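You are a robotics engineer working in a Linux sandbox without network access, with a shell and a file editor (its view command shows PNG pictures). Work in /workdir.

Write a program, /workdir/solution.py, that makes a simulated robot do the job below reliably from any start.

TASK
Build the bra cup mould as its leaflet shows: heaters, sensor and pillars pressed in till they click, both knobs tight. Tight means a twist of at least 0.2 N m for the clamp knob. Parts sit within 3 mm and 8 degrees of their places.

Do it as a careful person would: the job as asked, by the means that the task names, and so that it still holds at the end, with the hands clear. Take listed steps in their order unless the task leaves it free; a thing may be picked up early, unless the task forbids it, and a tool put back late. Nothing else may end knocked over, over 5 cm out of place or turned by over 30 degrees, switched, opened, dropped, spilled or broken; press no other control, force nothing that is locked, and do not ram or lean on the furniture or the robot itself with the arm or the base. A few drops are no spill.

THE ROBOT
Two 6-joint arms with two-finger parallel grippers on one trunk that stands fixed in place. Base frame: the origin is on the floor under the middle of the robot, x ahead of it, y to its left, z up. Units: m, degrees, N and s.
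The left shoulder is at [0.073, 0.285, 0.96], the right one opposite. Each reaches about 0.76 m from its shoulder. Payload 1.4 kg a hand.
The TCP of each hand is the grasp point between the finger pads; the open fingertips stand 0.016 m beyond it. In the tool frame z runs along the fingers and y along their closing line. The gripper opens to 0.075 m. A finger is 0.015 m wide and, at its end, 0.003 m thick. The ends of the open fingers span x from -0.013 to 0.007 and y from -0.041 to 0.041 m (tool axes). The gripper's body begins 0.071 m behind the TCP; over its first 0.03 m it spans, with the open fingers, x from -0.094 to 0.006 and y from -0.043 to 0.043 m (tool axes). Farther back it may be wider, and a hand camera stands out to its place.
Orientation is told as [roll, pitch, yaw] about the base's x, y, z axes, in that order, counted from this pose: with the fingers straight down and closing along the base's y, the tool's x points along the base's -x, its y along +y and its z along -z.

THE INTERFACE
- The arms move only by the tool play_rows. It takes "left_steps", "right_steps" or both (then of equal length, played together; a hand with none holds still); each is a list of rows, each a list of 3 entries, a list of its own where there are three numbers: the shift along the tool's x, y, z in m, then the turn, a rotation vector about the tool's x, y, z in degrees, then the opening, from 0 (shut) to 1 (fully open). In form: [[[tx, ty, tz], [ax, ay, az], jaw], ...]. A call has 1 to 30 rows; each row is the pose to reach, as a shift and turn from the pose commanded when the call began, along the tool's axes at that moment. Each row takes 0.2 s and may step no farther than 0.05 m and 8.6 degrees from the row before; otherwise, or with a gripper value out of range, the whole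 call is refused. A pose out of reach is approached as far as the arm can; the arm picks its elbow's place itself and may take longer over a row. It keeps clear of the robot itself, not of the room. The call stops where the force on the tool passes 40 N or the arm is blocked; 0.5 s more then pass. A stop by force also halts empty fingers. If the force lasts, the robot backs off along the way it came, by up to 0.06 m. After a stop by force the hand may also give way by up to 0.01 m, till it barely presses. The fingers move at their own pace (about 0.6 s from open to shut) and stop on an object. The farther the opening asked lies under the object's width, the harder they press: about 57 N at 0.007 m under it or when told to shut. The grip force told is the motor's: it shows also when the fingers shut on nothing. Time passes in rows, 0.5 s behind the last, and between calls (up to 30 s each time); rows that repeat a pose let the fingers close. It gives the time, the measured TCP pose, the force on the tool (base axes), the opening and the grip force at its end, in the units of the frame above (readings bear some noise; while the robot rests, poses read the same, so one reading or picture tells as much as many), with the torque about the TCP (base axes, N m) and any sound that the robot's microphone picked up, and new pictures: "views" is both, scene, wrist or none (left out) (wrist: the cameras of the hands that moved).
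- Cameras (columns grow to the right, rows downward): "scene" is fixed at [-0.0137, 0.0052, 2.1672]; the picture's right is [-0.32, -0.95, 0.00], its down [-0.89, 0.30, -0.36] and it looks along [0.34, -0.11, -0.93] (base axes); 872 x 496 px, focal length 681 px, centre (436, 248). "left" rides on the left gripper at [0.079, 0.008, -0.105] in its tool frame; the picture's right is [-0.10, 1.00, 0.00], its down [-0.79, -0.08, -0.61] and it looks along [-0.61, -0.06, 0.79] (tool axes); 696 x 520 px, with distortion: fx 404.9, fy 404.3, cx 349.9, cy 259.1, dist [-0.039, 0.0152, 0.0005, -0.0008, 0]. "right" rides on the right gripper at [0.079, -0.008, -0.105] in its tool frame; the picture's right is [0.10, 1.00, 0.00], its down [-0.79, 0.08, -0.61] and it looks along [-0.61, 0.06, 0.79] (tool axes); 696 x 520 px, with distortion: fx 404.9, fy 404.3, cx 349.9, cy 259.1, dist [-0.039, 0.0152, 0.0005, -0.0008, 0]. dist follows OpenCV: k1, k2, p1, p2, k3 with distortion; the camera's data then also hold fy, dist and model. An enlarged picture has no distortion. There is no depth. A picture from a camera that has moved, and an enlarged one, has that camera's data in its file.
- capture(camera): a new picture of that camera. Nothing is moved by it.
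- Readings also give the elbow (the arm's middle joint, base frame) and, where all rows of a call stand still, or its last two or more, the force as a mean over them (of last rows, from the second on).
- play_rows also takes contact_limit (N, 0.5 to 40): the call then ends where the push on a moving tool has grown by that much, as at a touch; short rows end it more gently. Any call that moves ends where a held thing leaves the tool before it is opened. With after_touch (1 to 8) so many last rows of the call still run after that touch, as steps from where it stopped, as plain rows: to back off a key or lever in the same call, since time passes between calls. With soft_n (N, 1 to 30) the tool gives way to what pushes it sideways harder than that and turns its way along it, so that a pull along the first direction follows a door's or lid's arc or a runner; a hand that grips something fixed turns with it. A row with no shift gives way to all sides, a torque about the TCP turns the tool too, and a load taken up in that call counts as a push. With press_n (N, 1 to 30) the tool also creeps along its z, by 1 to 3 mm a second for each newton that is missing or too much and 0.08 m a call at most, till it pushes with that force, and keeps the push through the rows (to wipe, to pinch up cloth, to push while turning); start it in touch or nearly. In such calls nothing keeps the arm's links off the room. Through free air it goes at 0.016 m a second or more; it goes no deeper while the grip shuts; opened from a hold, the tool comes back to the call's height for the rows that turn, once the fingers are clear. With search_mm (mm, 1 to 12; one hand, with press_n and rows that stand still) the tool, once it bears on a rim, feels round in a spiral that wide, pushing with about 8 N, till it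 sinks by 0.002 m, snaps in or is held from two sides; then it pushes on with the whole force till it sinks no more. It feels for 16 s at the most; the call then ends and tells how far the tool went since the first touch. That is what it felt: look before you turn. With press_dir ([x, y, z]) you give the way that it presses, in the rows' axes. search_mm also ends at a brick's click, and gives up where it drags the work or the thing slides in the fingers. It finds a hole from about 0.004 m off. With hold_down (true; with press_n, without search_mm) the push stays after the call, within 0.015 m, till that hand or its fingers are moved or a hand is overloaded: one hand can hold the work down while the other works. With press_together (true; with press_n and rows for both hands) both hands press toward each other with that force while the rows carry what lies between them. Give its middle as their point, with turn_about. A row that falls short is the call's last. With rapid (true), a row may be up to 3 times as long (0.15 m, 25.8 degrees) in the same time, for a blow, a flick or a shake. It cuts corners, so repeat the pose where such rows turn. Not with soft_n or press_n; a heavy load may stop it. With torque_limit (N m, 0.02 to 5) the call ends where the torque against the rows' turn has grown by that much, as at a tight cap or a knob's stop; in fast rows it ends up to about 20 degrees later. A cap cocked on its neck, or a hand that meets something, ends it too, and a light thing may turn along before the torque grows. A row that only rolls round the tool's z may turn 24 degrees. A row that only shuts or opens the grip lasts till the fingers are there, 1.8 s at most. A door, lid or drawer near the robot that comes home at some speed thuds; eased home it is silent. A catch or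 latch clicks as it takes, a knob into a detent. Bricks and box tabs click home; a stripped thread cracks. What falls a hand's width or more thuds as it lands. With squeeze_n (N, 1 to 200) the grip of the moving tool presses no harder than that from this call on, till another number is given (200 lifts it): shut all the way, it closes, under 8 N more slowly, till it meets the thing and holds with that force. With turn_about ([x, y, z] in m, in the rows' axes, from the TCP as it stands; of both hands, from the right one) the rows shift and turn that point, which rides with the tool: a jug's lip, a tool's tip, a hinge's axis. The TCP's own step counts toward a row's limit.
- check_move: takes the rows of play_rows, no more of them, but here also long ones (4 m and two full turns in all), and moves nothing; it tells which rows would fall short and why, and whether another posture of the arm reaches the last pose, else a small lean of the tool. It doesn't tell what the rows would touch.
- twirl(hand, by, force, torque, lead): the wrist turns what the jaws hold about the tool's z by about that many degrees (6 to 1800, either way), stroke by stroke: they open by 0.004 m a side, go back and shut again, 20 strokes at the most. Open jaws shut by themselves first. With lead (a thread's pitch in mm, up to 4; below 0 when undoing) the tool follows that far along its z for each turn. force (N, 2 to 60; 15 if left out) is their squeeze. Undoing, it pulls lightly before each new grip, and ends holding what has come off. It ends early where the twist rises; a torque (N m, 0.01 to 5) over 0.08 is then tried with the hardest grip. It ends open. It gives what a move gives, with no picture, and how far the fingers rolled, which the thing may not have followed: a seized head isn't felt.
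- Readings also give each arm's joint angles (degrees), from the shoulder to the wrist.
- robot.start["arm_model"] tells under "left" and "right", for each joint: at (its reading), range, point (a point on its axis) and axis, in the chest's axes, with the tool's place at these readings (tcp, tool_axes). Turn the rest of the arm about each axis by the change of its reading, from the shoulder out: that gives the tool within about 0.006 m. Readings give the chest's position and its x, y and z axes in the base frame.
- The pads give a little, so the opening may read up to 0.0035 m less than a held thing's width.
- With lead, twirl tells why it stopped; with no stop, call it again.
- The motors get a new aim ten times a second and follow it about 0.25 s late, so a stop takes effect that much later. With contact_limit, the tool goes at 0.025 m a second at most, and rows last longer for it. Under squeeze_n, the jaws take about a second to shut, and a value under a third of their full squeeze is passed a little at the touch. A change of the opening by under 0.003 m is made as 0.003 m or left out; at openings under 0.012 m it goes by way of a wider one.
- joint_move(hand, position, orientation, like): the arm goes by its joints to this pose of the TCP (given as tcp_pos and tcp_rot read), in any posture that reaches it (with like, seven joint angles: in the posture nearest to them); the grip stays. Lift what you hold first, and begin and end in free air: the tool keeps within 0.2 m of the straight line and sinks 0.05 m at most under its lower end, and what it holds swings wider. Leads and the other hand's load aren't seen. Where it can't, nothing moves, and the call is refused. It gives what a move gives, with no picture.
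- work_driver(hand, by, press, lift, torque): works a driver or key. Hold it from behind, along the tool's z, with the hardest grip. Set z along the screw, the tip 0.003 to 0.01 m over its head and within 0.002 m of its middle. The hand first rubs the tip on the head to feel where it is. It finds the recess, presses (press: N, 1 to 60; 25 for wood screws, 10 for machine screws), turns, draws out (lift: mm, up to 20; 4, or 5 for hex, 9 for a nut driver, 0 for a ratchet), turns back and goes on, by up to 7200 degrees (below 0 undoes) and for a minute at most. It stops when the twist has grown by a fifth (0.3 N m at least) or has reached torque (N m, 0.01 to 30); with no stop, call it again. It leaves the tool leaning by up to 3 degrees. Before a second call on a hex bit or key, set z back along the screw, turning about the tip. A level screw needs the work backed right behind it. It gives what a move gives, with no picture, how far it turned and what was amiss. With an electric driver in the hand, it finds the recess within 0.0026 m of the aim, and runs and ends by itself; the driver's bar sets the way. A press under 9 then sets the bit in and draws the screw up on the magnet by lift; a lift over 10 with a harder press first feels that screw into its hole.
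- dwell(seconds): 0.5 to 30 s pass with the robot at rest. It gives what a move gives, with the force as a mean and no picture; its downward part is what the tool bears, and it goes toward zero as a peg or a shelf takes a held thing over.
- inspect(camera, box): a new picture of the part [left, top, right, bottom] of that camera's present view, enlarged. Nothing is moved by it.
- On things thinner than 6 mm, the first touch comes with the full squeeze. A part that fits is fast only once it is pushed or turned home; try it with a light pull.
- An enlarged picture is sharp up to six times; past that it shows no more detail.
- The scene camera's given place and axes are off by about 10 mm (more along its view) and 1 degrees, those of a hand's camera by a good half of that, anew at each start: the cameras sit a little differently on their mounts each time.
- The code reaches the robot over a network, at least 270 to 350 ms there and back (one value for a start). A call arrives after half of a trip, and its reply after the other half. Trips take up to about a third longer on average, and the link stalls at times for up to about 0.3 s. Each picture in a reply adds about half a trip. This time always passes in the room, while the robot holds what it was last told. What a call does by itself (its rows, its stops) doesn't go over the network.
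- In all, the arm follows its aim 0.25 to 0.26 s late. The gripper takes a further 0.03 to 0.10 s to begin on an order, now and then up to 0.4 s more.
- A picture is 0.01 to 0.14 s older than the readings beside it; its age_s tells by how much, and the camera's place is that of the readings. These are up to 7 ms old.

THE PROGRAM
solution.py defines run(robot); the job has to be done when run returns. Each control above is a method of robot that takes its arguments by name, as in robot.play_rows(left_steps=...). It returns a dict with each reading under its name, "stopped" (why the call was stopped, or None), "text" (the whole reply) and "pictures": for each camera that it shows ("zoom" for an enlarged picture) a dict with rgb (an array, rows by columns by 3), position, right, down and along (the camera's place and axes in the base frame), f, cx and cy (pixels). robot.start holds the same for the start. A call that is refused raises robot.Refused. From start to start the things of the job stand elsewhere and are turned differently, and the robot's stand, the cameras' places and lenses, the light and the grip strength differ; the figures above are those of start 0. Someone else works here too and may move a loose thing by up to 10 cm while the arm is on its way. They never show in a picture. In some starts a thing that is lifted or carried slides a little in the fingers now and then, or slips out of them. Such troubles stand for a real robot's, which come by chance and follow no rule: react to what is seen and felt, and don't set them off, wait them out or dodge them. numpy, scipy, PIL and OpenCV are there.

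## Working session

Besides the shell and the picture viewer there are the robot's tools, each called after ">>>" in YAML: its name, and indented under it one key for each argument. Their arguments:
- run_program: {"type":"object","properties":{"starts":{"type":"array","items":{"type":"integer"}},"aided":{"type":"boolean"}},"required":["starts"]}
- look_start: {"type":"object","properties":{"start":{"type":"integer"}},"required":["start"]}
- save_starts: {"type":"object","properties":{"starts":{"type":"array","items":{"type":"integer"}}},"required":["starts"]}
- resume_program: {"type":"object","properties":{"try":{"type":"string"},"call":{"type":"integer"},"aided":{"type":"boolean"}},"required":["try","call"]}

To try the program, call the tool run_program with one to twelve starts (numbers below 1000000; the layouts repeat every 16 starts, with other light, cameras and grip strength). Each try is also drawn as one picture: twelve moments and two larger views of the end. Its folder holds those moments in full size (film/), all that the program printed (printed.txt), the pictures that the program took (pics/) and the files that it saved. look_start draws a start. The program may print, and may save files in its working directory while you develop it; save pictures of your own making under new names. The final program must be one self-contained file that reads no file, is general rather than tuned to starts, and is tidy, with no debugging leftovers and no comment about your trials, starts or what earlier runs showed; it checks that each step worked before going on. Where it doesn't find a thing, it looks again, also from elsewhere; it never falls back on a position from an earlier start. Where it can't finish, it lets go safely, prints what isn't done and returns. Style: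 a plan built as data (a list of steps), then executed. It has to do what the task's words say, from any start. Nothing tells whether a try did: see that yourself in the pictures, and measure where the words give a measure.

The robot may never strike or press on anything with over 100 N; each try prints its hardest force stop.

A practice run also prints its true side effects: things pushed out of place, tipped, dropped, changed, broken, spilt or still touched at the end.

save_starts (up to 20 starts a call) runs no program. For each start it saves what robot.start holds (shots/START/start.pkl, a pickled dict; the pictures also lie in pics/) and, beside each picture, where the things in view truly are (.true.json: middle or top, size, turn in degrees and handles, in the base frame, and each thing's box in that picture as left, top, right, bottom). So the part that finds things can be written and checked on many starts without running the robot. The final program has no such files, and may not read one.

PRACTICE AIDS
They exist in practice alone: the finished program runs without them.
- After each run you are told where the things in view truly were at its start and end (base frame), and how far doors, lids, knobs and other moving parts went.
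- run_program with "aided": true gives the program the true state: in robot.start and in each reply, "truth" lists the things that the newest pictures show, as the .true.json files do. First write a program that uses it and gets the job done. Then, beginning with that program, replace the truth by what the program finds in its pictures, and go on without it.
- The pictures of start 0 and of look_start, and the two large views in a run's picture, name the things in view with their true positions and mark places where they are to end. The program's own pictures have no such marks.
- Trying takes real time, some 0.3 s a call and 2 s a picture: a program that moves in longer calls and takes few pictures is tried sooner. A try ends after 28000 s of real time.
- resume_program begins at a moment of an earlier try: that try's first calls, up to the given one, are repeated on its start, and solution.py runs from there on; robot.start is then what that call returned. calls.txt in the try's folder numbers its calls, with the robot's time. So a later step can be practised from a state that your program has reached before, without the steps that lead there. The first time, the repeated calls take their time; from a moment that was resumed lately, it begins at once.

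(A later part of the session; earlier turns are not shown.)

```bash
cd /workdir && cat dev/src/30_arm.py dev/src/40_models.py
```

```text
# ------------------------------------------------------------------ the arms

SHOULDER, UPPER_ARM, FOREARM, WRIST, HAND_LENGTH, HAND_OFFSET = 0.02, 0.264, 0.2522, 0.074, 0.1663, 0.044
ELBOW_BEND = 13.76 * DEG
JOINT_RANGE = np.array([[-146, -86.8, 4, -86.8, -86.8, -116.8], [171, 116.8, 174, 86.8, 86.8, 116.8]]) * DEG
STIFFNESS = np.array([80.0, 80.0, 80.0, 10.0, 10.0, 10.0])
FRICTION = np.array([0.24, 0.85, 0.6, 0.4, 0.46, 0.42]) * DEG
GEAR_GIVE = np.array([0.05, 0.07, 0.03, 0.4, 0.2, 0.0]) * DEG
GEAR_PLAY = np.array([0.2, 0.0, 0.0, 0.08, 0.07, 0.07]) * DEG
PLAY_TORQUE = np.array([0.2, 0.2, 0.2, 0.04, 0.04, 0.04])
LINK_MASSES = np.array([1.24, 0.85, 0.46, 0.35, 0.55])
# How far off may be: the base's place and turn, the joint zeros, the camera's place and turn.
ERROR_SIZES = np.repeat([20 * MM, 1.5 * DEG, 3 * DEG, 3 * DEG, 4 * MM, 0.4 * DEG], 3)
FULL_OPENING = 0.075


def link_frames(q):
    """Frames at the shoulder, the elbow, the two wrist joints and the TCP, in the arm's base."""
    q = np.moveaxis(q, -1, 0)
    shoulder = rot("z", q[0]) @ shift(SHOULDER) @ rot("y", q[1])
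    elbow = shoulder @ shift(z=UPPER_ARM) @ rot("y", q[2] - ELBOW_BEND)
    pitch = elbow @ shift(z=FOREARM) @ rot("y", q[3] + ELBOW_BEND)
    yaw = pitch @ shift(z=WRIST) @ rot("x", q[4])
    return shoulder, elbow, pitch, yaw, yaw @ rot("z", q[5]) @ shift(HAND_OFFSET, 0, HAND_LENGTH)


def forward(q):
    return link_frames(q)[-1]


def backward(T):
    """Joint angles for TCP poses in the arm's base; not a number where out of reach."""
    wrist = (T @ shift(-HAND_OFFSET, 0, -HAND_LENGTH))[..., :3, 3]
    heading = np.arctan2(wrist[..., 1], wrist[..., 0])
    turned = rot("z", -heading) @ T
    pitch = np.arctan2(turned[..., 0, 2], turned[..., 2, 2]) % (2 * np.pi)
    yaw = -np.arcsin(np.clip(turned[..., 1, 2], -1, 1))
    rolled = rot("x", -yaw) @ rot("y", -pitch) @ turned
    out = np.hypot(wrist[..., 0], wrist[..., 1]) - SHOULDER - WRIST * np.sin(pitch)
    up = wrist[..., 2] - WRIST * np.cos(pitch)
    cosine = (out ** 2 + up ** 2 - UPPER_ARM ** 2 - FOREARM ** 2) / (2 * UPPER_ARM * FOREARM)
    bend = np.arccos(np.where(np.abs(cosine) < 1, cosine, np.nan))
    lift = np.arctan2(out, up) - np.arctan2(FOREARM * np.sin(bend), UPPER_ARM + FOREARM * np.cos(bend))
    return np.stack([heading, lift, bend + ELBOW_BEND, pitch - lift - bend - ELBOW_BEND, yaw,
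                     np.arctan2(rolled[..., 1, 0], rolled[..., 0, 0])], -1)


def joint_axes(q):
    """A point on each joint's axis, the axes, and the TCP pose."""
    shoulder, elbow, pitch, yaw, tcp = link_frames(q)
    points = np.array([np.zeros(3)] + [T[:3, 3] for T in (shoulder, elbow, pitch, yaw, yaw)])
    return points, np.array([Z, shoulder[:3, 1], elbow[:3, 1], pitch[:3, 1], yaw[:3, 0], yaw[:3, 2]]), tcp


def jacobian(q):
    points, axes, tcp = joint_axes(q)
    return np.c_[np.cross(axes, tcp[:3, 3] - points), axes].T


def holding_torque(q):
    """The torques with which the motors bear the arm's own weight."""
    p, axes, tcp = joint_axes(q)
    centres = np.array([(p[1] + p[2]) / 2, 0.45 * p[2] + 0.55 * p[3], 0.2 * p[3] + 0.8 * p[4], p[4],
                        p[4] + tcp[:3, :3] @ [0.005, 0, 0.085]])
    arms = np.cross(centres[None] - p[:, None], 9.81 * Z) * LINK_MASSES[:, None]
    return np.triu(np.einsum("jmk,jk->jm", arms, axes), -1).sum(1)


def gear_slip(q, command):
    """How far the links trail what the motors read."""
    torque = STIFFNESS * (command - q) + holding_torque(q)
    return GEAR_GIVE * torque + GEAR_PLAY * np.tanh(torque / PLAY_TORQUE)


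class Arm:
    """One arm: its calibrated kinematics, and moves that allow for its friction and softness.

    Joint angles are those of the links; only `motors` and `command` are as the motors read them.
    """

    def __init__(self, robot, side):
        self.robot, self.side = robot, side
        self.sign = 1 if side == "right" else -1
        self.mirror = np.array([self.sign, 1, 1, 1, self.sign, self.sign])
        self.limits = np.sort(JOINT_RANGE * self.mirror, 0)
        self.given_base = shift(0.06, -0.3 * self.sign, 0.96)
        self.errors, self.views = np.zeros(18), []
        self.read(robot.start)
        self.given_mount = inverse(self.given_base @ forward(self.motors)) @ given_place(robot.start["pictures"][side])
        self.command = self.motors.copy()
        self.opening = FULL_OPENING
        self.lags = np.array([-FRICTION, FRICTION])
        self.rising = np.ones(6, bool)
        self.held = self.grasp = None
        self.loaded = self.lost = False
        self.heard = ""

    def read(self, reply):
        angles = np.delete(reply[self.side + "_joint angles"], 2) - np.array([0, 0, 0, 0, 90, 0])
        axes = Rotation.from_euler("xyz", reply[self.side + "_tcp_rot"], degrees=True).as_matrix()
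        tcp = pose(reply[self.side + "_tcp_pos"], axes) @ rot("y", np.pi)
        self.motors = np.nanmean([angles * DEG * self.mirror, backward(inverse(self.given_base) @ tcp)], 0)
        self.width = reply[self.side + "_width"]
        self.reply = reply

    def call(self, control, **arguments):
        try:
            self.read(getattr(self.robot, control)(**arguments))
        except self.robot.Refused as refusal:
            raise Trouble(f"the {self.side} arm refused a move: {refusal}") from refusal
        return self.reply

    @property
    def base(self):
        return moved(self.given_base, self.errors[:6])

    @property
    def joints(self):
        return self.motors + self.errors[6:12] - gear_slip(self.motors, self.command)

    @property
    def tool(self):
        return self.base @ forward(self.joints)

    @property
    def mount(self):
        return moved(self.given_mount, self.errors[12:])

    def solve(self, T):
        return backward(inverse(self.base) @ T)

    def room(self, q):
        """The least angle left to a joint's limit; below zero where out of reach."""
        motors = q - self.errors[6:12]
        room = np.minimum(motors - self.limits[0], self.limits[1] - motors)
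        room[..., 2] = np.minimum(room[..., 2], np.minimum(q[..., 2], motors[..., 2]) - ELBOW_BEND - 12 * DEG)
        return np.nan_to_num(room.min(-1), nan=-1.0)

    def calibrate(self, place):
        """Refit the arm's errors, given where its camera truly is now."""
        self.views.append((self.motors - gear_slip(self.motors, self.command), place))
        joints, places = map(np.array, zip(*self.views))

        def misfit(sizes):
            errors = sizes * ERROR_SIZES
            camera = moved(self.given_base, errors[:6]) @ forward(joints + errors[6:12]) @ moved(self.given_mount, errors[12:])
            off = difference(camera @ shift(z=0.2), places @ shift(z=0.2))
            return np.r_[(off / np.repeat([0.5 * MM, 0.12 * DEG], 3)).ravel(), sizes]

        self.errors = least_squares(misfit, self.errors / ERROR_SIZES, loss="soft_l1", f_scale=2.0).x * ERROR_SIZES

    def resync(self):
        """Make the commanded pose known again, by an absolute move to where the arm is."""
        T = self.given_base @ forward(self.motors)
        angles = Rotation.from_matrix((T @ rot("y", np.pi))[:3, :3]).as_euler("xyz", degrees=True)
        command = self.motors.copy()
        self.call("joint_move", hand=self.side, position=T[:3, 3].tolist(), orientation=angles.tolist())
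        self.command, self.lost = command, False

    def send(self, commands, **options):
        """Play motor commands as rows, split where they are too long."""
        steps, last = [], self.command
        for command in np.clip(commands, self.limits[0] + 0.3 * DEG, self.limits[1] - 0.3 * DEG):
            command[2] = max(command[2], ELBOW_BEND + 4 * DEG)
            for count in range(1, 80):
                part = np.linspace(last, command, count + 1)
                poses = forward(part)
                twists = difference(poses[1:], poses[:-1])
                if (np.linalg.norm(twists.reshape(-1, 2, 3), axis=2) < [0.045, 8 * DEG]).all():
                    break
            steps += list(part[1:])
            last = command
        while steps:
            count = next(n for n in range(min(30, len(steps)), 0, -1)
                         if np.abs(steps[n - 1] - self.command).sum() < 170 * DEG or n == 1)
            part, steps = np.array(steps[:count]), steps[count:]
            twists = difference(inverse(forward(self.command)) @ forward(part), np.eye(4))
            rows = [[t[:3].tolist(), (t[3:] / DEG).tolist(), self.opening / FULL_OPENING] for t in twists]
            self.call("play_rows", **{self.side + "_steps": rows}, **options)
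            self.command = part[-1]
            self.heard += str(self.reply.get("heard") or "")
            if self.reply["stopped"] or "short by" in self.reply["text"]:
                self.command, self.lost = self.motors.copy(), True
                raise Trouble(f"the {self.side} arm was stopped: {self.reply['stopped'] or 'out of reach'}")

    def burden(self, q):
        """The wrench with which the tool bears what it carries."""
        if not self.loaded:
            return np.zeros(6)
        weight = 9.81 * self.held.kind.mass * Z
        lever = forward(q)[:3, :3] @ (inverse(self.grasp.pose) @ shift(z=self.held.kind.middle))[:3, 3]
        return np.r_[weight, np.cross(lever, weight)]

    def follow(self, path, wrench=np.zeros(6), learn=True, **options):
        """Lead the links along joint angles, pushing with a wrench (or one for each point).

        Each motor is told to go farther by the lag that its friction causes. In free air the lag is
        learnt from where the arm comes to rest.
        """
        last = self.joints
        commands = []
        for q, push in zip(path, np.broadcast_to(wrench, (len(path), 6))):
            self.rising = np.where(np.abs(q - last) > 0.15 * DEG, q > last, self.rising)
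            last = np.where(np.abs(q - last) > 0.15 * DEG, q, last)
            lag = np.where(self.rising, self.lags[1], self.lags[0]) + jacobian(q).T @ (push + self.burden(q)) / STIFFNESS
            commands.append(q - self.errors[6:12] + gear_slip(q, q + lag) + lag)
        self.send(np.array(commands), **options)
        if learn:
            miss = 0.4 * np.clip(path[-1] - self.joints, -2 * DEG, 2 * DEG)
            self.lags += miss * np.where([~self.rising, self.rising], 1.0, 0.5)
            middle = np.clip(self.lags.mean(0), -4 * DEG, 4 * DEG)
            half = np.clip((self.lags[1] - self.lags[0]) / 2, 0.3 * FRICTION, 2 * FRICTION)
            self.lags = np.array([middle - half, middle + half])

    def reach(self, poses):
        path = self.solve(poses)
        if self.room(path).min() < -0.5 * DEG:
            raise Trouble(f"the {self.side} arm does not reach")
        return path

    def line(self, T, step=0.015, **options):
        """Move the tool straight to a pose."""
        twist = difference(T, self.tool)
        count = int(max(np.linalg.norm(twist[:3]) / step, np.linalg.norm(twist[3:]) / (5 * DEG))) + 1
        self.follow(self.reach(between(self.tool, T, count)), **options)

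    def push(self, poses, forces):
        """Lead the tool through poses where it may touch things, with a force at each."""
        self.follow(self.reach(np.array(poses)), np.c_[forces, np.zeros((len(poses), 3))], learn=False)

    def relax(self):
        """Stop pushing, and bear no load."""
        self.loaded = False
        calm = self.motors + self.lags.mean(0)
        self.send(np.linspace(self.command, calm, 2 + int(np.abs(calm - self.command).max() / (3 * DEG)))[1:])

    def miss(self, T):
        """How far the fingers are from a pose."""
        twist = difference(T, self.tool)
        return np.linalg.norm(twist[:3]) + 0.02 * np.linalg.norm(twist[3:])

    def settle(self, T, tolerance=0.8 * MM, tries=5):
        for _ in range(tries):
            if self.miss(T) < tolerance:
                break
            self.line(T)

    def grip(self, opening, **options):
        self.opening = float(np.clip(opening, 0, FULL_OPENING))
        self.send(np.array([self.command]), **options)
        return self.width

    def look(self, box=None):
        """A picture of the hand's camera, enlarged where a box is given."""
        if box is None:
            data = self.robot.capture(camera=self.side)["pictures"][self.side]
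        else:
            data = self.robot.inspect(camera=self.side, box=[float(v) for v in box])["pictures"]["zoom"]
        return Picture.of(data, self.tool @ self.mount)
# ------------------------------------------------------------------ the parts


def rectangle(x, y, z):
    corners = [(x, y, z), (-x, y, z), (-x, -y, z), (x, -y, z)]
    return list(zip(corners, corners[1:] + corners[:1]))


def slab(x, y, z, holes=(), dark=1):
    """A block from its half sizes and its range in z, with (x, y, radius) holes; all in mm."""
    x, y, z = x * MM, y * MM, np.multiply(z, MM)
    return Shape(box((-x, x), (-y, y), z), [(a * MM, b * MM, z[1], r * MM, dark) for a, b, r in holes],
                 lines=rectangle(x, y, z[1]))


def turned(profile, rings=None):
    """A round body from its (radius, z) profile and the rings that show, in mm."""
    shape = Shape(Solids(), [(0, 0, z * MM, r * MM, 0) for r, z in rings or profile])
    for (r0, z0), (r1, z1) in itertools.pairwise(np.multiply(profile, MM)):
        if z1 > z0 + 2.5 * MM:
            shape.cones.append((0, 0, z0, r0, z1, r1))
        if z1 > z0:
            steps = np.linspace((r0, z0), (r1, z1), int(abs(r1 - r0) / (4 * MM)) + 2)
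            for low, high in itertools.pairwise(steps):
                shape.solids += cylinder(min(low[0], high[0]), (low[1], high[1]))
    return shape


def headed(pin, head):
    """A pin with a head, from their radii in mm."""
    return turned([(pin - 0.7, 0), (pin, 1), (pin, 17), (head, 17), (head, 35.5), (head - 0.8, 37)],
                  [(pin - 0.7, 0.1), (pin, 17), (head, 17), (head - 0.8, 36.8)])


@dataclass
class Grasp:
    """The tool's pose on a part, the width held, the opening beforehand and a cost."""
    pose: np.ndarray
    width: float
    opening: float
    cost: float = 0.0


def pinch(at, lean, bite, width, cost=0.0, play=16):
    """Fingers that lean about their closing line and reach past a point by bite; in mm and degrees."""
    T = at @ tool_axes(0, lean * DEG) @ shift(-1.0 * MM, 0, (bite - 16) * MM)
    return Grasp(T, width * MM, min((width + play) * MM, FULL_OPENING), cost)


def low_bite(depth, tilt):
    """The bite that takes the fingertips' lowest corner a depth below the point, at a tilt."""
    return (depth - 6 * abs(np.sin(tilt * DEG))) / np.cos(tilt * DEG)


def rod_grasps(radius, height, bite, lying_height):
    """Grasps of a round part: from above while it stands, and by the fingertips while it lies."""
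    grasps = []
    for play, cost in ((16, 0.0), (9, 0.4)):
        grasps += [pinch(shift(z=height * MM), lean, bite, 2 * radius, cost, play) for lean in range(-30, 51, 10)]
        grasps += [pinch(shift(z=lying_height * MM), sense * (90 + tilt), low_bite(radius - 1, tilt), 2 * radius, cost + 0.3, play)
                   for sense in (-1, 1) for tilt in (-50, -45, -40, -25, 0, 25, 45)]
    return grasps


def rest_pose(height, tilt, spot):
    """A part tilted by some degrees, with the point spot of its axis at a height; in mm."""
    return shift(z=height * MM) @ rot("y", tilt * DEG) @ shift(z=-spot * MM)


@dataclass(eq=False)
class Kind:
    """A kind of thing: how it looks, how it may lie about and how it may be held.

    tint names its colour and size is how wide that shows. rests tell its poses on a level surface.
    """
    name: str
    count: int
    shape: Shape
    tint: str
    size: float
    rests: list
    grasps: list = field(default_factory=list)
    squeeze: float = 200
    mass: float = 0.0
    round: bool = True

    @property
    def middle(self):
        return self.rests[0][2] * MM

    @property
    def spread(self):
        """How widely and in what steps its outline is sought round a first guess, in mm."""
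        return (32, 4) if not self.tint else (4.5, 2.25) if self.size < 0.03 else (20, 5) if self.round else (72, 8)

    @property
    def spins(self):
        return rot("z", np.arange(0, 360, 15 if self.round else 180) * DEG)


PLATE_TOP = TABLE + 21 * MM
PILLAR_HOLES = [(62, 122), (62, -122), (-62, 122), (-62, -122)]
HEATER_HOLES = [(66, 64), (66, -64), (-66, 64), (-66, -64)]
DIE_HOLES = [(0, -64), (0, 64)]
SENSOR_HOLES = [(-30, 0)]
STUDS = [(62, 0), (-62, 0)]
PLATE_HOLES = [(*at, radius) for holes, radius in ((PILLAR_HOLES, 6), (HEATER_HOLES, 5.1), (DIE_HOLES, 15.2), (SENSOR_HOLES, 3.1))
               for at in holes]
STUD = turned([(4, 0), (4, 65), (3, 66)], [(4, 65)])
PLATE = Kind("plate", 1, slab(80, 138, (-21, 0), PLATE_HOLES).plus(STUD, (62 * MM, 0, 0)).plus(STUD, (-62 * MM, 0, 0)), "", 0.16,
             [(21, 0, 0)], round=False)
HEATER = Kind("heater", 4, headed(5, 8), "white", 14 * MM,
              [(8, 90, 27), (10, 180, 27)], rod_grasps(8, 29, 6, 27))
SENSOR = Kind("sensor", 1, headed(3, 6.5), "yellow", 12 * MM,
              [(6.5, 90, 27), (10, 180, 27)], rod_grasps(6.5, 29, 6, 27))
PILLAR = Kind("pillar", 4, turned([(4, 0), (6, 2), (6, 83), (4, 85)]), "", 12 * MM,
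              [(6, 90, 42.5)], rod_grasps(6, 66, 13, 58), mass=0.07)
SPRING = Kind("spring", 4, turned([(10, 0), (10, 46)], [(10, 0), (10, 46), (6.6, 46)]), "blue", 18 * MM,
              [(23, 0, 23), (10, 90, 23)], rod_grasps(10, 35, 9, 30), squeeze=25)
KNOB = Kind("knob", 2, turned([(9, 0), (9, 4), (14, 4), (14, 14)], [(14, 4), (14, 14), (4.3, 14)]), "black", 22 * MM,
            [(10, 0, 10)], [pinch(shift(z=9 * MM), lean, low_bite(6.5, lean), 28) for lean in range(-20, 51, 10)], squeeze=30)
DIE = Kind("die", 2, turned([(14.7, 0), (14.7, 11), (26, 14.5), (41, 27.5), (49.5, 41), (52, 56)], [(52, 56), (46.3, 56)]), "steel", 0.07,
           [(30, 0, 28), (40, 0, 28), (31, 22, 28), (30, 43, 28)],
           [pinch(shift(0, side * 48 * MM, 48 * MM) @ rot("x", -side * 10 * DEG), lean, 9, 6, play=20)
            for side in (-1, 1) for lean in range(-40, 51, 10)], mass=0.2)
FRAME_HOLES = [(*at, radius) for holes, radius in ((PILLAR_HOLES, 6.5), (STUDS, 4.9), (DIE_HOLES, 48.4)) for at in holes]
FRAME = Kind("frame", 1, slab(80, 138, (0, 6), FRAME_HOLES, 0).plus(slab(23, 7.5, (6, 28)), (0, 0, 0)), "red", 0.16,
             [(18, 0, 6)],
             [pinch(shift(z=19 * MM) @ rot("z", turn * DEG), lean, low_bite(10, lean), width, cost)
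              for turn, width, cost in ((0, 15, 0.0), (90, 46, 0.3)) for lean in range(-30, 51, 10)], mass=0.4, round=False)
RACK_PILLARS = [(35, y) for y in (100, 50, 0, -50)]
RACK_HOLES = {HEATER: [(-35, y) for y in (100, 50, 0, -50)], SENSOR: [(0, -100)], PILLAR: RACK_PILLARS}
RACK = Kind("rack", 1, slab(60, 125, (-22, 0), [(*at, 6.15) for at in RACK_HOLES[HEATER]] + [(0, -100, 4.1)]), "wood", 0.12,
            [(22, 0, 0)], round=False)
DIE_RACK = Kind("die rack", 1, slab(41, 120, (-22, 0), [(0, -70, 16.5), (0, 70, 16.5)]), "wood", 0.07,
                [(22, 0, 0)], round=False)
# Seats in a host: their places, the height of the part's lowest tip there and how deep it goes, in mm.
SEATS = {(PLATE, HEATER): (HEATER_HOLES, -17, 17), (PLATE, SENSOR): (SENSOR_HOLES, -17, 17),
         (PLATE, PILLAR): (PILLAR_HOLES, -16, 16), (PLATE, DIE): (DIE_HOLES, -10, 10),
         (PLATE, SPRING): (PILLAR_HOLES, 0, 69), (PLATE, FRAME): ([(0, 0)], 46, 23), (PLATE, KNOB): (STUDS, 58, 8),
         (RACK, HEATER): (RACK_HOLES[HEATER], -17, 17), (RACK, SENSOR): (RACK_HOLES[SENSOR], -17, 17),
         (RACK, PILLAR): (RACK_PILLARS, -17.5, 17.5), (DIE_RACK, DIE): ([(0, -70), (0, 70)], -10, 10)}
PARTS = (HEATER, SENSOR, PILLAR, DIE, SPRING, FRAME, KNOB)

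# The leaflet stands on the middle of its foot. Its edges and ruled lines run between (y, z) ends, in mm.
TABLE_FRONT, TABLE_REAR = -0.385, 0.21
LEAFLET_LEAN = rot("y", 29.5 * DEG)
LEAFLET_LINES = ([[(y, low), (y, 260)] for y, low in ((-210, 0), (-101, 96), (0, 8), (101, 96), (210, 0))]
                 + [[(-210, z), (210, z)] for z in (0, 96, 185)] + [[(-41, 12), (-41, 80)], [(-41, 80), (-158, 80)]])
LEAFLET = Shape(box((0, 0.15), (-0.21, 0.21), (0, 0.3)).at(LEAFLET_LEAN),
                lines=[apply(LEAFLET_LEAN, np.c_[[0, 0], ends] * MM) for ends in LEAFLET_LINES])
# What stands round the table, seen from the plate as it first lies: a column, other work and a shelf.
NEIGHBOURS = (box((-0.15, 0.5), (0.515, 1.0), (-0.7, 1.2)) + box((-0.4, 0.5), (-1.3, -0.69), (-0.1, 0.19))
              + box((0.37, 0.9), (-1.3, 1.0), (-0.1, 0.2)))
WIDE_LEAFLET = box((0, 0.15), (-0.28, 0.28), (0, 0.3)).at(shift(0.11, 0, -0.021) @ LEAFLET_LEAN)
TRUNK = box((-0.2, 0.19), (-0.6, 0.6), (0.6, 0.9)) + cylinder(0.06, (0.9, 1.0), 0.06, 0.3) + cylinder(0.06, (0.9, 1.0), 0.06, -0.3)
```

```bash
cd /workdir && cat dev/src/45_finding.py dev/src/50_motion.py dev/src/70_planning.py
```

```text
# ------------------------------------------------------------------ finding things

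SURE = 1.05  # the merit of a fit above which it hardly ever is a mistake


def overhead(picture, height, step):
    """Pixels of a grid on a level plane round the picture's middle, and which of them show."""
    middle = picture.on_level(picture.centre * [1, 0.7], height)
    middle = picture.eye + (middle - picture.eye) * min(1.0, 0.5 / np.linalg.norm(middle - picture.eye))
    radius = np.clip(1.1 * np.linalg.norm(middle - picture.eye), 0.15, 0.32)
    x, y = np.meshgrid(*[np.arange(v - radius, v + radius, step) for v in middle[:2]])
    points = np.stack([x, y, np.full(x.shape, height)], -1)
    pixels = picture.project(points)
    steep = picture.eye[2] - height > 0.3 * np.linalg.norm(points - picture.eye, axis=2)
    return points, pixels, picture.sees(pixels) & steep & (picture.sample(picture.clear, pixels) > 0)


def tint_map(tone, shown, tint, table_tone):
    """How much each pixel has of a tint: 1 is just enough."""
    red, green, blue = np.moveaxis(tone - table_tone, -1, 0)
    if tint in ("white", "black"):
        light = (red + green + blue) / 3
        coarse = np.where(shown, light, np.median(light[shown]))[::3, ::3]
        around = cv2.medianBlur(np.clip(128 + 60 * coarse, 0, 255).astype(np.uint8), 15)
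        contrast = light - (cv2.resize(around, light.shape[::-1]) - 128.0) / 60
        colourless = np.abs(red - blue) < 0.25
        return colourless * np.clip(contrast / (0.1 if tint == "white" else -0.4), -1, 2.5)
    return np.clip({"blue": (blue - red) / 0.35,
                    "yellow": (green - blue - np.abs(red - green)) / 0.35,
                    "red": (red - green - np.abs(green - blue)) / 0.2,
                    "steel": np.minimum(blue - red, 0.1) / 0.06,
                    "wood": np.minimum(red - green, green - blue) / 0.07}[tint], 0, 2.5)


def seeds(picture, kind, level, table_tone):
    """Points at which a thing of this kind may show: by its colour, or else all over."""
    step = max(kind.size / 12, 1.2 * MM)
    points, pixels, shown = overhead(picture, level + kind.rests[0][0] * MM, step)
    if not shown.any():
        return np.zeros((0, 3))
    if not kind.tint:
        every = int(0.06 / step)
        return points[::every, ::every][cv2.dilate(shown.astype(np.uint8), disc(every // 3))[::every, ::every] > 0]
    amount = shown * tint_map(picture.sample(picture.tone, pixels), shown, kind.tint, table_tone)
    amount = cv2.GaussianBlur(amount.astype(np.float32), (0, 0), 0.3 * kind.size / step)
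    if kind is DIE:
        return points[::7, ::7][amount[::7, ::7] > 0.6]
    peaks = (amount > 0.7) & (amount >= cv2.dilate(amount, disc(int(0.9 * kind.size / step))))
    return points[peaks][np.argsort(-amount[peaks])]


def slack_of(kind, scale=1.0):
    """How far a thing's pose may be off from where it was thought to lie."""
    if kind is DIE:
        return freedom([4 * scale] * 3, [6 * scale] * 3)
    if kind.round:
        return freedom([3 * scale, 3 * scale, 1.2], [1.5, 1.5, 6 * scale])
    return freedom([4 * scale, 4 * scale, 1.5], [1.5 if kind is FRAME else 0.3] * 2 + [2 * scale])


def refit(pictures, kind, start, others, scale=1.0, tries=4):
    """The best of a few fits of a thing that lies near a pose."""
    twists, chance = slack_of(kind, scale), np.random.default_rng(0)
    best = fit_outline(pictures, kind.shape, start, twists, 5 * MM * scale, others)
    for _ in range(tries - 1):
        nudged = moved(best.pose, twists @ chance.normal(size=6) * [1, 1, kind is DIE, kind is DIE, kind is DIE, 1])
        best = max(best, fit_outline(pictures, kind.shape, nudged, twists, 3 * MM, others), key=lambda fit: fit.support)
    return best


def sightings(picture, kind, level, points, others):
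    """Fits of things of a kind that rest on a level near some points, the best first."""
    spread, step = kind.spread
    offsets = np.stack(grid(*[np.arange(-spread, spread + 1e-6, step) * MM] * 2, [0.0]), 1)
    guesses = []
    for pixel in picture.project(points):
        poses = []
        for height, tilt, spot in kind.rests:
            headings = np.arange(0, 360, 4 if not kind.round else 15 if tilt % 180 else 360) * DEG
            place = picture.on_level(pixel, level + height * MM)
            poses += list(shift(*place[:2], level) @ rot("z", headings) @ rest_pose(height, tilt, spot))
        guesses += search_outline([picture], kind.shape, poses, offsets, 0.7 * step * MM, 3)
    guesses.sort(key=lambda guess: -guess[0])
    fits = [fit_outline([picture], kind.shape, T, slack_of(kind), 1.2 * step * MM, others)
            for score, T in guesses[:3 * kind.count + 6] if score > 0.15]
    return sorted(fits, key=lambda fit: -fit.merit)


@dataclass(eq=False)
class Thing:
    """A thing on the bench. It may sit in a host, and is done once it is fitted to the mould."""
    kind: Kind
    pose: np.ndarray
    merit: float = 0.0
    host: "Thing" = None
    done: bool = False

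    @property
    def solids(self):
        return self.kind.shape.solids.at(self.pose)

    @property
    def middle(self):
        return (self.pose @ shift(z=self.kind.middle))[:3, 3]


@dataclass
class Place:
    """Where a thing may be put: its pose, how deep it goes into which host there, and a cost."""
    pose: np.ndarray
    depth: float = 0.0
    host: Thing = None
    cost: float = 0.0
# ------------------------------------------------------------------ moving clear of things

# A finger in slices along the tool's z: from, to, back edge, front edge and thickness, in mm.
FINGER_SLICES = np.array([(16, 11, -4, 7, 3.5), (11, 4, -8, 7, 5), (4, -6, -13, 8, 8), (-6, -18, -20, 9, 11),
                          (-18, -30, -29, 10, 15), (-30, -42, -42, 12, 19), (-42, -51, -64, 13, 22),
                          (-51, -66, -93, 15, 26)])
FOLDED = np.array([0, -22, 98, 82, 0, 0]) * DEG
FOLDED_ARM = box((-0.16, 0.31), (-0.075, 0.075), (0.09, 0.43))


def hand_solids(opening):
    """Fingers and gripper body in the tool frame."""
    solids = box((-0.094, 0.018), (-0.05, 0.05), (-0.1, -0.066))
    for high, low, back, front, thick in FINGER_SLICES * MM:
        for sense in (-1, 1):
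            solids += box((back, front), sorted([sense * opening / 2, sense * (opening / 2 + thick)]), (low, high))
    return solids


def skin(solids, spacing=9 * MM):
    """Points that cover the surface of some solids."""
    points = []
    for T, half, is_round in zip(solids.poses, solids.halves, solids.rounds):
        local = np.stack(grid(*[np.linspace(-1, 1, int(2 * h / spacing) + 2) for h in half]), 1)
        local = local[np.abs(local).max(1) > 0.999]
        if is_round:
            local[:, :2] = unit(local[:, :2]) * np.abs(local[:, :2]).max(1, keepdims=True)
        points.append(apply(T, local * half))
    return np.concatenate(points)


def hand_balls(arm, opening):
    """Balls (x, y, z, radius) in the tool frame that cover the hand and its camera with a margin."""
    points = np.unique(np.round(skin(hand_solids(opening), 14 * MM) / (2 * MM)), axis=0, return_index=True)[1]
    points = skin(hand_solids(opening), 14 * MM)[points]
    camera = (arm.given_mount @ shift(z=-0.012))[:3, 3]
    rod = np.linspace(camera, [-0.02, 0, -0.122], 8)
    motor = np.linspace([-HAND_OFFSET, 0, -0.11], [-HAND_OFFSET, 0, -HAND_LENGTH], 4)
    return np.r_[np.c_[points, np.clip(-0.05 * points[:, 2], 0, 4 * MM)], [[*camera, 0.021]],
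                 np.c_[rod, np.full(8, 0.012)], np.c_[motor, np.full(4, 0.036)]]


def lowest(arm, q, balls):
    """The height of the lowest of the tool's balls, for each q."""
    tcp = arm.base @ forward(q)
    return np.min(tcp[..., 2, :3] @ balls[:, :3].T - balls[:, 3], -1) + tcp[..., 2, 3]


def clearance(arm, q, solids, balls):
    """The least gap between the arm with these balls on its tool and the solids, for each q."""
    _, elbow, pitch, yaw, tcp = (arm.base @ T for T in link_frames(q))
    links = np.stack([yaw[:, :3, 3]] + [pitch[:, :3, 3] * (1 - k) + elbow[:, :3, 3] * k for k in (0, 0.2, 0.4, 0.6)], 1)
    points = np.concatenate([apply(tcp, balls[:, :3]), links], 1)
    radii = np.r_[balls[:, 3], np.full(links.shape[1], 0.04)]
    gaps = np.empty(points.shape[:2])
    for group, far in ((radii < 0.01, 0.035), (radii >= 0.01, 0.07)):
        gaps[:, group] = solids.distance(points[:, group], far) - radii[group]
    return gaps.min(1)


def joint_path(corners, stride=0.03):
    """Joint angles through some corners, in even steps that ease off at both ends."""
    weights = np.array([0.55, 0.55, 0.4, 0.3, 0.3, 0.25])
    lengths = np.r_[0, np.cumsum(np.linalg.norm(np.diff(corners, axis=0) * weights, axis=1) + 1e-9)]
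    count = int(lengths[-1] / stride) + 2
    even = np.arange(1, count + 1) / count
    along = lengths[-1] * (even - np.sin(2 * np.pi * even) / (2 * np.pi) * min(1.0, 6 / count))
    return np.stack([np.interp(along, lengths, column) for column in np.transpose(corners)], 1)


def route(arm, start, goal, solids, balls):
    """A joint path that keeps clear, by lifting at the shoulder or folding the arm on the way."""
    def detours(q):
        lifted = [q - [0, angle * DEG, 0, 0, 0, 0] for angle in (0, 5, 11, 20)]
        return lifted + [q + share * (FOLDED - q) * [0, 1, 1, 1, 1, 0] for share in (0.5, 1.0)]

    ends = np.array([start, goal])
    end_gaps, end_heights = clearance(arm, ends, solids, balls) - 2 * MM, lowest(arm, ends, balls) - 3 * MM
    best, best_gap = None, -np.inf
    for up, down in sorted(itertools.product(range(6), repeat=2), key=sum):
        corners = np.array([start, detours(start)[up], detours(goal)[down], goal])
        path = joint_path(corners, 0.014)
        away = np.linalg.norm(forward(path)[:, None, :3, 3] - forward(ends)[:, :3, 3], axis=2)
        gap = (lowest(arm, path, balls) - np.minimum((end_heights + 0.5 * np.maximum(away - 0.02, 0)).min(1), TABLE + 0.07)).min()
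        if gap > best_gap and arm.room(corners[1:3]).min() > min(0.0, arm.room(ends).min()) - 1e-9:
            gap = min(gap, (clearance(arm, path, solids, balls) - np.minimum((end_gaps + 0.2 * away).min(1), 0.02)).min())
        else:
            continue
        if gap > best_gap:
            best, best_gap = joint_path(corners), gap
        if gap >= 0:
            break
    return best if best_gap > -0.01 else None


def viewpoints(arm, targets, distances, slants, solids, chance):
    """Joint angles, drawn by chance, from which the camera sees a target a little above the fingertips."""
    count = 6000
    heading, spin = chance.uniform(-np.pi, np.pi, (2, count))
    cameras = (shift(*chance.choice(targets, count).T) @ tool_axes(heading, chance.uniform(*slants, count) * DEG, spin)
               @ shift(z=-chance.uniform(*distances, count)) @ rot("x", -14 * DEG))
    q = arm.solve(cameras @ inverse(arm.mount))
    q = q[arm.room(q) > 6 * DEG][:150]
    return q[clearance(arm, q, solids, hand_balls(arm, FULL_OPENING)) > 0.025]
# ------------------------------------------------------------------ choosing grasps

BACK = shift(z=-0.055)
HOVER = 0.022
LEG_COST = 2.5


def free_places(bench, thing, keep_off=None):
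    """Places where a thing may be put down for a while: bare spots of the table and holes of the racks."""
    kind = thing.kind
    radius = np.hypot(*skin(kind.shape.solids)[:, :2].T).max() if kind.size > 0.03 else 0.025
    others = bench.solids([thing]) + (keep_off or Solids())
    gaps = np.minimum(others.distance(bench.spots + 0.012 * Z, 0.2), others.distance(bench.spots + 0.05 * Z, 0.2)) - radius
    flawed = bench.spots[(bench.bare <= 0) & (bench.solids().distance(bench.spots) > 0.025)]
    gaps = np.minimum(gaps, cKDTree(flawed).query(bench.spots)[0] - 0.5 * radius)
    gaps[~bench.on_table(bench.spots, 0.035)] = 0
    places = []
    while gaps.max() > 0.008:
        spot = bench.spots[np.minimum(gaps, 0.05).argmax()]
        for rest in kind.rests[:1]:
            headings = np.arange(0, 360 if kind.round else 180, 30 if rest[1] or not kind.round else 360) * DEG
            places += [Place(T, cost=1.2 * np.exp(-gaps.max() / 0.02)) for T in shift(*spot) @ rot("z", headings) @ rest_pose(*rest)]
        gaps[np.linalg.norm(bench.spots - spot, axis=1) < 0.09] = 0
    for rack in bench.loose(RACK) + bench.loose(DIE_RACK):
        if (rack.kind, kind) in SEATS:
            places += [replace(seat, cost=0.8) for seat in bench.seats(rack, kind)]
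    return places


def stations(tools, depth):
    """The tool's poses at a place, drawn back from it, and lifted off it."""
    return np.array([tools, tools @ BACK, raised(tools, depth + HOVER)])


def reach_costs(arm, tools, depths):
    """What it costs an arm to work with its tool at these poses, whatever stands round them."""
    costs = np.full(tools.shape[:-2], np.inf)
    tilt = np.arccos(np.clip(-tools[..., 2, 2], -1, 1))
    camera = tools[..., 2, 3] + tools[..., 2, :3] @ arm.mount[:3, 3]
    hopeful = (tilt < 63 * DEG) & (camera > TABLE + 0.02) & (np.linalg.norm(tools[..., :2, 3] - arm.base[:2, 3], axis=-1) < 0.76)
    depths = np.broadcast_to(depths, costs.shape)[hopeful]
    room = arm.room(arm.solve(stations(tools[hopeful], depths))).min(0)
    flat_view = np.maximum(0, (tools[hopeful] @ arm.mount)[:, 2, 2] + 0.5)
    costs[hopeful] = np.where(room > 3 * DEG, np.exp(-room / (8 * DEG)) + np.where(depths > 0, 1.0, 0.3)
                              * ((tilt[hopeful] / (45 * DEG)) ** 2 + flat_view), np.inf)
    return costs


def room_costs(bench, arm, thing, grasp, tools, depth):
    """What it costs to work with the tool at these poses among all that stands there."""
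    costs = reach_costs(arm, tools, depth)
    balls = hand_balls(arm, grasp.opening)
    costs[np.min(tools[:, 2, :3] @ balls[:, :3].T - balls[:, 3], 1) + tools[:, 2, 3] < TABLE - 1.2 * MM] = np.inf
    hopeful = np.flatnonzero(np.isfinite(costs))
    if len(hopeful):
        tools = tools[hopeful]
        poses = np.r_[stations(tools, depth), [tools @ shift(z=-0.025), raised(tools, depth / 2 + 0.008)]]
        gaps = clearance(arm, arm.solve(poses.reshape(-1, 4, 4)), bench.obstacles(arm, [thing]), balls).reshape(len(poses), -1).min(0)
        costs[hopeful] += np.where(gaps > 0.8 * MM, 2.5 * np.exp(-np.abs(gaps) / (3.5 * MM)), np.inf)
    return costs


@dataclass
class Leg:
    """One carry: by which arm and grasp, with which spin of the thing, to where, and the whole way's cost."""
    arm: Arm
    grasp: Grasp
    spin: np.ndarray
    place: Place
    cost: float


def plan_leg(bench, thing, goals, stops):
    """The first leg of the cheapest way that takes a thing to one of the goals, perhaps by way of stops."""
    kind = thing.kind
    places = [Place(thing.pose, 0.02 if thing.host or kind is DIE else 0.0)] + goals + stops
    poses, depths, fees = (np.array([getattr(place, name) for place in places]) for name in ("pose", "depth", "cost"))
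    tools = poses[:, None, None] @ (kind.spins @ np.array([grasp.pose for grasp in kind.grasps])[:, None])
    ways = list(itertools.product(bench.arms, kind.grasps))
    costs = np.concatenate([reach_costs(arm, tools, depths[:, None, None]) for arm in bench.arms], 1)
    way_fees = LEG_COST + np.array([grasp.cost for _, grasp in ways])
    is_goal = np.array([False] + [True] * len(goals) + [False] * len(stops))
    checked = set()
    for _ in range(600):
        best, ahead = costs.min(2), np.where(is_goal, 0.0, np.inf)
        for _ in range(4):
            arrival = best + (ahead + fees)[:, None]
            departure = best + arrival[1:].min(0) + way_fees
            ahead = np.where(is_goal, 0.0, departure.min(1))
        if not np.isfinite(ahead[0]):
            return None
        chain, at = [], 0
        while not is_goal[at] and len(chain) < 8:
            way = departure[at].argmin()
            chain += [(at, way), (at := 1 + arrival[1:, way].argmin(), way)]
        if checked.issuperset(chain):
            log("plan", kind.name, round(ahead[0], 1), len(checked), [(at, ways[w][0].side[0], w % len(kind.grasps), round(best[at, w], 1)) for at, w in chain])  # dev
            return Leg(*ways[chain[0][1]], kind.spins[costs[chain[0]].argmin()], places[chain[1][0]], ahead[0])
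        for at, way in set(chain) - checked:
            costs[at, way] = room_costs(bench, ways[way][0], thing, ways[way][1], tools[at, way % len(kind.grasps)], depths[at])
            checked.add((at, way))
    return None
```

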